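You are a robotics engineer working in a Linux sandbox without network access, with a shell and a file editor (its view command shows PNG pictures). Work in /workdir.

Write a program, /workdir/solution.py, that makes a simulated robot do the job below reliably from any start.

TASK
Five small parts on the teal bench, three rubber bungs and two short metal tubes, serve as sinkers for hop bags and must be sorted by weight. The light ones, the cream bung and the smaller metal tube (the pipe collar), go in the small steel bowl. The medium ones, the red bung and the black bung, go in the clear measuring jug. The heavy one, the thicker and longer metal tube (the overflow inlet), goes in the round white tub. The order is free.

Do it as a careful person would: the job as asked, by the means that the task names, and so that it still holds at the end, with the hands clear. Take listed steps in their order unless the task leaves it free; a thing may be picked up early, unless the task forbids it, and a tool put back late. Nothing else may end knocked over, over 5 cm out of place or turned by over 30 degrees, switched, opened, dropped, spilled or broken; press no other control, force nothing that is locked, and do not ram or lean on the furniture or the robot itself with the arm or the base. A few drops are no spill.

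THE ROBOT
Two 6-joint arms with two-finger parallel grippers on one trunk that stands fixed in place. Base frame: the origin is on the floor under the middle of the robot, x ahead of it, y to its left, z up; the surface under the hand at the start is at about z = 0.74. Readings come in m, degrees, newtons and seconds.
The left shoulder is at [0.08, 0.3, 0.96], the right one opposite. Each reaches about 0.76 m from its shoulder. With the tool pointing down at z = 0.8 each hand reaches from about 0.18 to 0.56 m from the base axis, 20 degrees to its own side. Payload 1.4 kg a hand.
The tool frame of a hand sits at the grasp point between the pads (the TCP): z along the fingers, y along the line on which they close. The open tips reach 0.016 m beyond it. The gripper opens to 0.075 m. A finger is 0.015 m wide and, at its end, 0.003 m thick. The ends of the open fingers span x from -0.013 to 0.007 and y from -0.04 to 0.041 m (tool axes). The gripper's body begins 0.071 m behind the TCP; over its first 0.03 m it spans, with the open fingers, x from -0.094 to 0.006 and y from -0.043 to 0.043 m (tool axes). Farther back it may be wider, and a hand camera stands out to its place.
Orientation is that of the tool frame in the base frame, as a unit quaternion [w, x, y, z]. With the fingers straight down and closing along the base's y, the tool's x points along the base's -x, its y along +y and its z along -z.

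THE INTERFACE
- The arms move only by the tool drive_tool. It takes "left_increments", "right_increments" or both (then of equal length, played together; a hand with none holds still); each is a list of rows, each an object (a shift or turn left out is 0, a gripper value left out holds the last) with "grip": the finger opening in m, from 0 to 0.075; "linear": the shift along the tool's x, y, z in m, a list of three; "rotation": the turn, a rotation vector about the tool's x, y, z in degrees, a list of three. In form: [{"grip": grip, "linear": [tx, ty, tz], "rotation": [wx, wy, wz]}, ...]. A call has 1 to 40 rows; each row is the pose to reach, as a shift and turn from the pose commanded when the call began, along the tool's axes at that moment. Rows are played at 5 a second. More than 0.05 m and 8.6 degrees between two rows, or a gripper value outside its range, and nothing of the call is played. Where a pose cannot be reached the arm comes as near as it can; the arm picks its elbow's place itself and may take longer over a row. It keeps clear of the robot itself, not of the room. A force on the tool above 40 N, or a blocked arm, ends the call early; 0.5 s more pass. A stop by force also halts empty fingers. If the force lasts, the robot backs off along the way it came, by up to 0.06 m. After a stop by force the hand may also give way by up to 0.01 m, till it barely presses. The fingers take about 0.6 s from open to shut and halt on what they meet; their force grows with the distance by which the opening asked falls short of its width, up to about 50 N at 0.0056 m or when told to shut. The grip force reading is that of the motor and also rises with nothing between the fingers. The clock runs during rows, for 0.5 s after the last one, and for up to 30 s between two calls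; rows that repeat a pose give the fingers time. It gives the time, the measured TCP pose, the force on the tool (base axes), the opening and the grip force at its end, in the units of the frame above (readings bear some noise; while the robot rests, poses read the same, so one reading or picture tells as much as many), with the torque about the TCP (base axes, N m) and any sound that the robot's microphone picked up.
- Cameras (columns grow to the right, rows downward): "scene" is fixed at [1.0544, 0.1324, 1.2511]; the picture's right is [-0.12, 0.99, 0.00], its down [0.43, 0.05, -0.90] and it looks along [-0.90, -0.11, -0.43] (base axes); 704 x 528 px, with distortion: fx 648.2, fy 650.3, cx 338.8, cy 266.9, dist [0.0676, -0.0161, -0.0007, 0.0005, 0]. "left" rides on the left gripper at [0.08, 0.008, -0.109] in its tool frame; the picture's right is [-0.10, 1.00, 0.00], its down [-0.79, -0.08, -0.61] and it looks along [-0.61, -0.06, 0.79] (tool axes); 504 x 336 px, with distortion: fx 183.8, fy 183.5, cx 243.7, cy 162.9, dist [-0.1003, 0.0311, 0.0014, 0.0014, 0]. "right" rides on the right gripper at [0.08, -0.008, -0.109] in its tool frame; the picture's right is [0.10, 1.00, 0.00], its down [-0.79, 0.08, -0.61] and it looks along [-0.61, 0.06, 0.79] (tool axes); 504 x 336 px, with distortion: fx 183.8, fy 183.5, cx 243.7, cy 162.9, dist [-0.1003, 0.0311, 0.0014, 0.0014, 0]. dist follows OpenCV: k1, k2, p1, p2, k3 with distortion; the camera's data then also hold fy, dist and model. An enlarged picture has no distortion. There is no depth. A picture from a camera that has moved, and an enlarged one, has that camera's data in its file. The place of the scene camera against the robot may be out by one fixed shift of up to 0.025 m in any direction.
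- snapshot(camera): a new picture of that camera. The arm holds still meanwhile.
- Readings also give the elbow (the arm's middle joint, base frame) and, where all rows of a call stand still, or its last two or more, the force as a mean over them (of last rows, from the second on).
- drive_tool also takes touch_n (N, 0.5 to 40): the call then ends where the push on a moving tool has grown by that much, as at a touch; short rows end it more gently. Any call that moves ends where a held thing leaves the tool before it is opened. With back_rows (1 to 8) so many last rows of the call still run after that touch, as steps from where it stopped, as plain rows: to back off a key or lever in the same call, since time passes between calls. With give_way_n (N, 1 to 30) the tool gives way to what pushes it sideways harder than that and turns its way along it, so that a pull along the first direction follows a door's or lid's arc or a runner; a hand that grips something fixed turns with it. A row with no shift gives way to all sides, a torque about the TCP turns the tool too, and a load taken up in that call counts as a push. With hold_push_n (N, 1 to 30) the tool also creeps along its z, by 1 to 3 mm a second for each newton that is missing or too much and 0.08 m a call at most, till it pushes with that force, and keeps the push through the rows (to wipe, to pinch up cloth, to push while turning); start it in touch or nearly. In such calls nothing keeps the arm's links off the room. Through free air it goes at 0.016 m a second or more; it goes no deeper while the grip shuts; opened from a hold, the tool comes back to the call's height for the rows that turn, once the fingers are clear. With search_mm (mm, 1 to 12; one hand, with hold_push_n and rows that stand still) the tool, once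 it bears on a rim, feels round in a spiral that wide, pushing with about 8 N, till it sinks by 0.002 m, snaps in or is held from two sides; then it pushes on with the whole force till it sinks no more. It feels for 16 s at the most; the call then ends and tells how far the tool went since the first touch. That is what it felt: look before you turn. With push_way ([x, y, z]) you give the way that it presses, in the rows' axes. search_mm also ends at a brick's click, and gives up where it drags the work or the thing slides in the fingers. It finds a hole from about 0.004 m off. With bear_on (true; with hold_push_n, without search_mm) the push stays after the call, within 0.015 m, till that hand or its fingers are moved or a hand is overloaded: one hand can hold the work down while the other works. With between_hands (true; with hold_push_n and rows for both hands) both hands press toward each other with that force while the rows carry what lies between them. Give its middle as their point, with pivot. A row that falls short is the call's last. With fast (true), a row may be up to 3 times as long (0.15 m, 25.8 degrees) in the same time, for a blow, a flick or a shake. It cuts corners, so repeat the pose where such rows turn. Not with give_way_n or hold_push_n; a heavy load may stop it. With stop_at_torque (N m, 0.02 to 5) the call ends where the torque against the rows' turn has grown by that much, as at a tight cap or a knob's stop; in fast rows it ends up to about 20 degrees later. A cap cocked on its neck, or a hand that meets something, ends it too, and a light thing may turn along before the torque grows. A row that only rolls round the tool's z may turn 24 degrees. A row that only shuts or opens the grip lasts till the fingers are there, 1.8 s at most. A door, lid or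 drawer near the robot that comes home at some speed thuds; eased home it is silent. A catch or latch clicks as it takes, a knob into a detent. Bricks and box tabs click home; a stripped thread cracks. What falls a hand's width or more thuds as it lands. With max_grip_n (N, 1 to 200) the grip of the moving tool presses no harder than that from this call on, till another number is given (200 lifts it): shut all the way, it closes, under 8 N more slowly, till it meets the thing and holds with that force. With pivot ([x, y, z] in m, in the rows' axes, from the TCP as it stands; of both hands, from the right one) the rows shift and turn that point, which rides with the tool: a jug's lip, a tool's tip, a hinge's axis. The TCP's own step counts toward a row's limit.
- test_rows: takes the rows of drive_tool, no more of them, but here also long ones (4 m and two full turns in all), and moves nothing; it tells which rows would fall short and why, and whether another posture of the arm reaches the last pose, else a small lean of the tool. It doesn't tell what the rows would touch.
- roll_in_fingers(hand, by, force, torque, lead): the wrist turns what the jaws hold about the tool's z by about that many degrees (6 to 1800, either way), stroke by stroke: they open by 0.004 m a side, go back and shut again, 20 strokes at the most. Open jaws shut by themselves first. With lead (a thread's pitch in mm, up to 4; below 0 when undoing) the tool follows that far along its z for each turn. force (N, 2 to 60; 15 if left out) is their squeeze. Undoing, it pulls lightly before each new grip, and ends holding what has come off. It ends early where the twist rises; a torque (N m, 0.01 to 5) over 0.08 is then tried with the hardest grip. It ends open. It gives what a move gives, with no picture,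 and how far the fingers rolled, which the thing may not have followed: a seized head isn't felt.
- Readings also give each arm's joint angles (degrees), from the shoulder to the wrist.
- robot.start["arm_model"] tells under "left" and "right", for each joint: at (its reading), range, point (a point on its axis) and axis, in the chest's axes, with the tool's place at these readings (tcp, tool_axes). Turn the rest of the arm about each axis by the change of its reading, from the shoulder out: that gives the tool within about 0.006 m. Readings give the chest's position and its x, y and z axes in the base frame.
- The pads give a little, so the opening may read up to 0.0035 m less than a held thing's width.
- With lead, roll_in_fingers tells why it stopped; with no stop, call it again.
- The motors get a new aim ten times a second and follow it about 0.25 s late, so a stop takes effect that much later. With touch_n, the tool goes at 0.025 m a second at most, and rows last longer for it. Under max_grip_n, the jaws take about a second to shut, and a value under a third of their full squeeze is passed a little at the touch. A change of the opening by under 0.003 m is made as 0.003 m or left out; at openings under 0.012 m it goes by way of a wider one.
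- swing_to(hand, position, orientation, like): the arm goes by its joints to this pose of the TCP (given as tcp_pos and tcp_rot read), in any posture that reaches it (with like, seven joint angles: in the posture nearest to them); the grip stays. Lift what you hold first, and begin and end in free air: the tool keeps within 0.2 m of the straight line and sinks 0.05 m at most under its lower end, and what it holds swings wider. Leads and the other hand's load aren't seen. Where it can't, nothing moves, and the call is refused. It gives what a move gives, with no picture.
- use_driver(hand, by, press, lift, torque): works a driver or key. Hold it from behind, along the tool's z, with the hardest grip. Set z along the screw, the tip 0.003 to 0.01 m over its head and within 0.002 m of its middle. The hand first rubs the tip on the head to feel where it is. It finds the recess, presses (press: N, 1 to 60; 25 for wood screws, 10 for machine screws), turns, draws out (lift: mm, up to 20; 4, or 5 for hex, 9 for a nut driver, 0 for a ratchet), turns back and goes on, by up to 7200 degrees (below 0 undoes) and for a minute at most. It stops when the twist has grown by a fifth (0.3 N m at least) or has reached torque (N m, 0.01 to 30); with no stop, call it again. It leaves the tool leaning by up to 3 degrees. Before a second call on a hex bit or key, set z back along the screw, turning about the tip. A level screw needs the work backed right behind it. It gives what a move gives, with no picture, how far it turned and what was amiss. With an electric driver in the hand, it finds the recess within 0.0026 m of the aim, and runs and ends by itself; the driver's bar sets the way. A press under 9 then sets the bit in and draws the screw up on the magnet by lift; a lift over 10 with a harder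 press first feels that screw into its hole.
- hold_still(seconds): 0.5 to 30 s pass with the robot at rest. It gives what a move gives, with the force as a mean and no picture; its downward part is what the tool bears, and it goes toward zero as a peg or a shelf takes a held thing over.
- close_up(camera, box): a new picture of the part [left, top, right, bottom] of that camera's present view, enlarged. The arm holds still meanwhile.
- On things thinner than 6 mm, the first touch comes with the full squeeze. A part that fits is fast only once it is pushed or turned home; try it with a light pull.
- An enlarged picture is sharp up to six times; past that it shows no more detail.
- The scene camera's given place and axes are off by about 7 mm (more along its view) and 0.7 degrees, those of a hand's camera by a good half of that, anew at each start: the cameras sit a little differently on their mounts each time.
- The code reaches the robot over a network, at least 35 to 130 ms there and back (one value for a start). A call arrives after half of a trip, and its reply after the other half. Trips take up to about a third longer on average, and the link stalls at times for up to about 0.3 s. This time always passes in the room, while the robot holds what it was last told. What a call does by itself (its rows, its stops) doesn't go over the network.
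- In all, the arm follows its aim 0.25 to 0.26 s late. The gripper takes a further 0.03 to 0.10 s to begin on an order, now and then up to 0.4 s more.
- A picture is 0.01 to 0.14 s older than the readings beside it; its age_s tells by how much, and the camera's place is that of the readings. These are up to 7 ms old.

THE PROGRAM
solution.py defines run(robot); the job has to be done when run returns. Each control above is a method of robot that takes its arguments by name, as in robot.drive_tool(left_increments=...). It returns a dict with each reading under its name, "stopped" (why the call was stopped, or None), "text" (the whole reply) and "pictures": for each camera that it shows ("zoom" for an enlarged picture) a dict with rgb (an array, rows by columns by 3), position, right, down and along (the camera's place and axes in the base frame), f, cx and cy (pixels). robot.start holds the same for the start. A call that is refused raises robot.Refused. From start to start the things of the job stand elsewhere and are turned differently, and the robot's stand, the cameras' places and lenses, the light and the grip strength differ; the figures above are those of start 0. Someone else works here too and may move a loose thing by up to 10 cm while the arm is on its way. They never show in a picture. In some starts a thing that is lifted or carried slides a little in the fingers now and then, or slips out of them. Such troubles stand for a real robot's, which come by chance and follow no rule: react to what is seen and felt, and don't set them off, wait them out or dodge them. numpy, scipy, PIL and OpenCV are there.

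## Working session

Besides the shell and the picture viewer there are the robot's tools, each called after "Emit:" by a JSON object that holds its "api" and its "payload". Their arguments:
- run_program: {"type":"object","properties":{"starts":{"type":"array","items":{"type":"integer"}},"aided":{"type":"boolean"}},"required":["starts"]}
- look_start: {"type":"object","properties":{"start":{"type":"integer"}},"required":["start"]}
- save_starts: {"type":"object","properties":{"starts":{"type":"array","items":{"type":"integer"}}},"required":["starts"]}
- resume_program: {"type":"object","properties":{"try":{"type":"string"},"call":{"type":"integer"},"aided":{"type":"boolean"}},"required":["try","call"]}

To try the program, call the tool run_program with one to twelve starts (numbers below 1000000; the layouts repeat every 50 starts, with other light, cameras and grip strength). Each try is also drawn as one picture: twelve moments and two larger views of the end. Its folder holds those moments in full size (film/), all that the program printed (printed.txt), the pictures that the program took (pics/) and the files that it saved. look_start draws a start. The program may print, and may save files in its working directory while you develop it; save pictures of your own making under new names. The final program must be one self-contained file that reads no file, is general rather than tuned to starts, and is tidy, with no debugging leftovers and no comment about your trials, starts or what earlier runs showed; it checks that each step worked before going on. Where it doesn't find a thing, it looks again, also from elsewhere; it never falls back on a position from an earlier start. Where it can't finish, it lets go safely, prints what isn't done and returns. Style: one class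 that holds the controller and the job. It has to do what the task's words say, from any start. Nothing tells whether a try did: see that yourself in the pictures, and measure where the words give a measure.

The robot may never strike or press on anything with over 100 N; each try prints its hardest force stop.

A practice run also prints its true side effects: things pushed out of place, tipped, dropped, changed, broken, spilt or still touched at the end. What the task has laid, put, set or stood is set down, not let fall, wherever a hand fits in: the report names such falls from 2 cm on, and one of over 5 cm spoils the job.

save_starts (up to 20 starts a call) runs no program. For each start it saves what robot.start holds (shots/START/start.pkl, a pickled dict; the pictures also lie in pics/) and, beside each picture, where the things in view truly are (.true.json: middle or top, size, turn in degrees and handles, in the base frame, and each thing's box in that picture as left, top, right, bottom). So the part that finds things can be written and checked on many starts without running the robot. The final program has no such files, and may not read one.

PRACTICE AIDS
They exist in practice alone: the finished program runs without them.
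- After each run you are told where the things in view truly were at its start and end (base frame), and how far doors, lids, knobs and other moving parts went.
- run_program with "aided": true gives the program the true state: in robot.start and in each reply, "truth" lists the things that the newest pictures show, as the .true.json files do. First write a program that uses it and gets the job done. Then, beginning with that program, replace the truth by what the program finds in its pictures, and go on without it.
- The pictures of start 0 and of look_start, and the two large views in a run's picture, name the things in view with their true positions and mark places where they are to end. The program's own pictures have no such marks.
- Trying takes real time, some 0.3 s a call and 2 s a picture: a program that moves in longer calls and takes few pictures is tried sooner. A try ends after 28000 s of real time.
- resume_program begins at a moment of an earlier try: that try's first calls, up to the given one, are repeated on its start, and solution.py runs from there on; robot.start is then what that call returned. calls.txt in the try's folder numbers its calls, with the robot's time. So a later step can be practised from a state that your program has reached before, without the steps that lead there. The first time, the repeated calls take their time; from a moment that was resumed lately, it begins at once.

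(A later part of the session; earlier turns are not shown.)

View /tmp/v0.png

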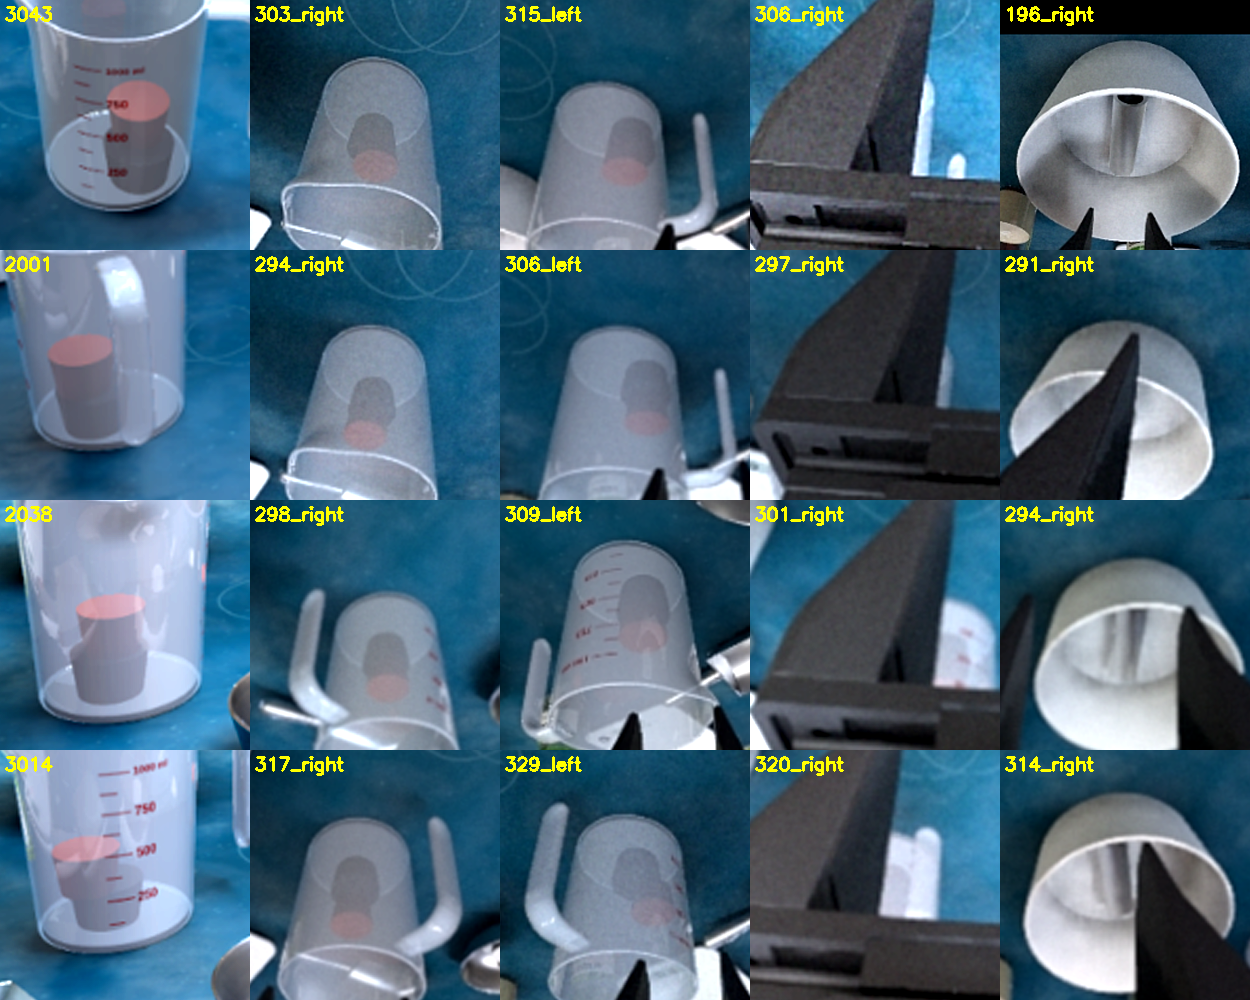

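View /workdir/runs/050_start2001/film.png

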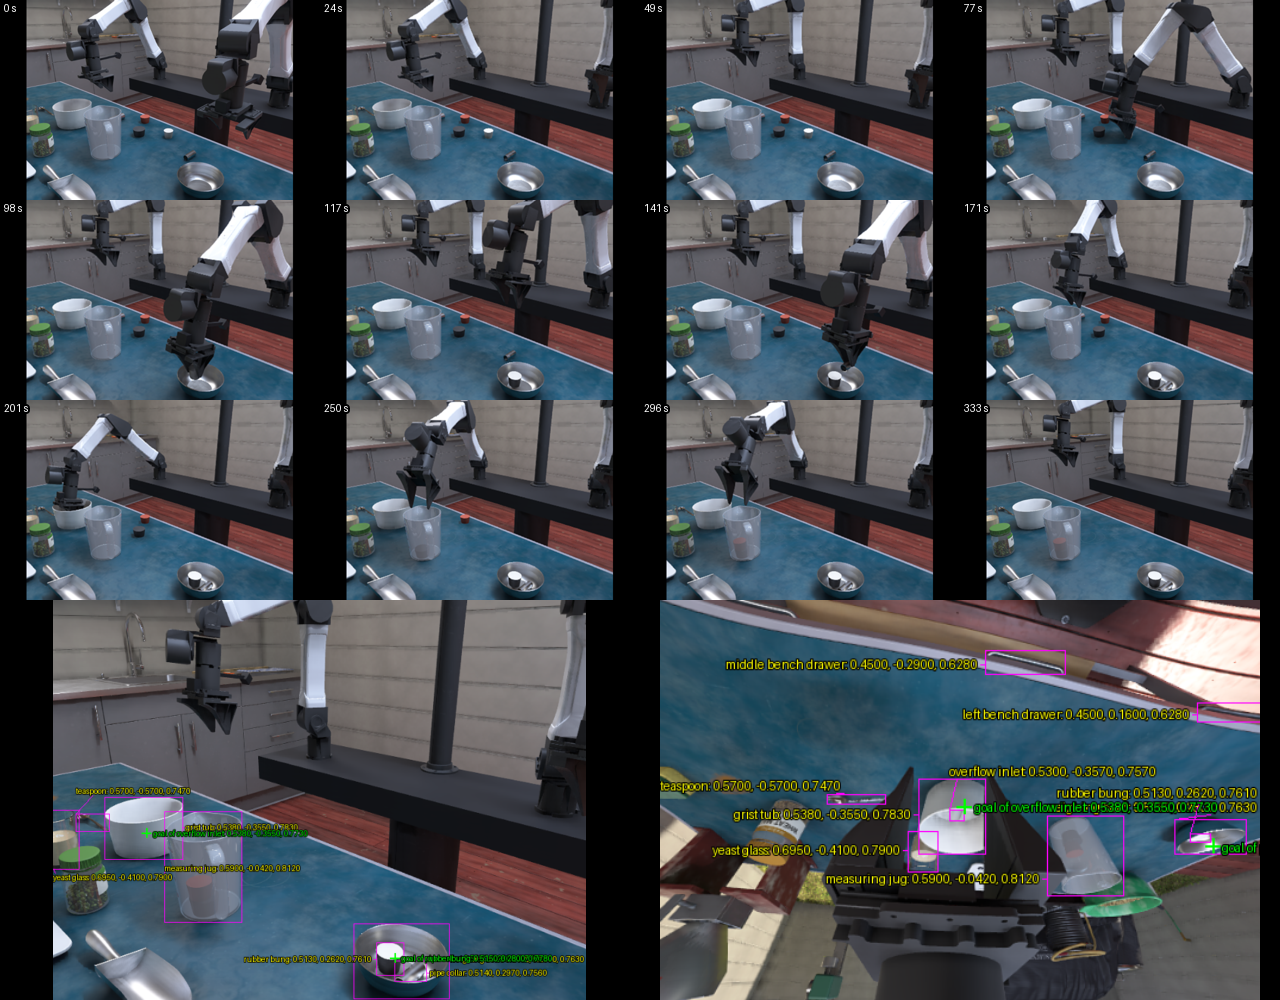

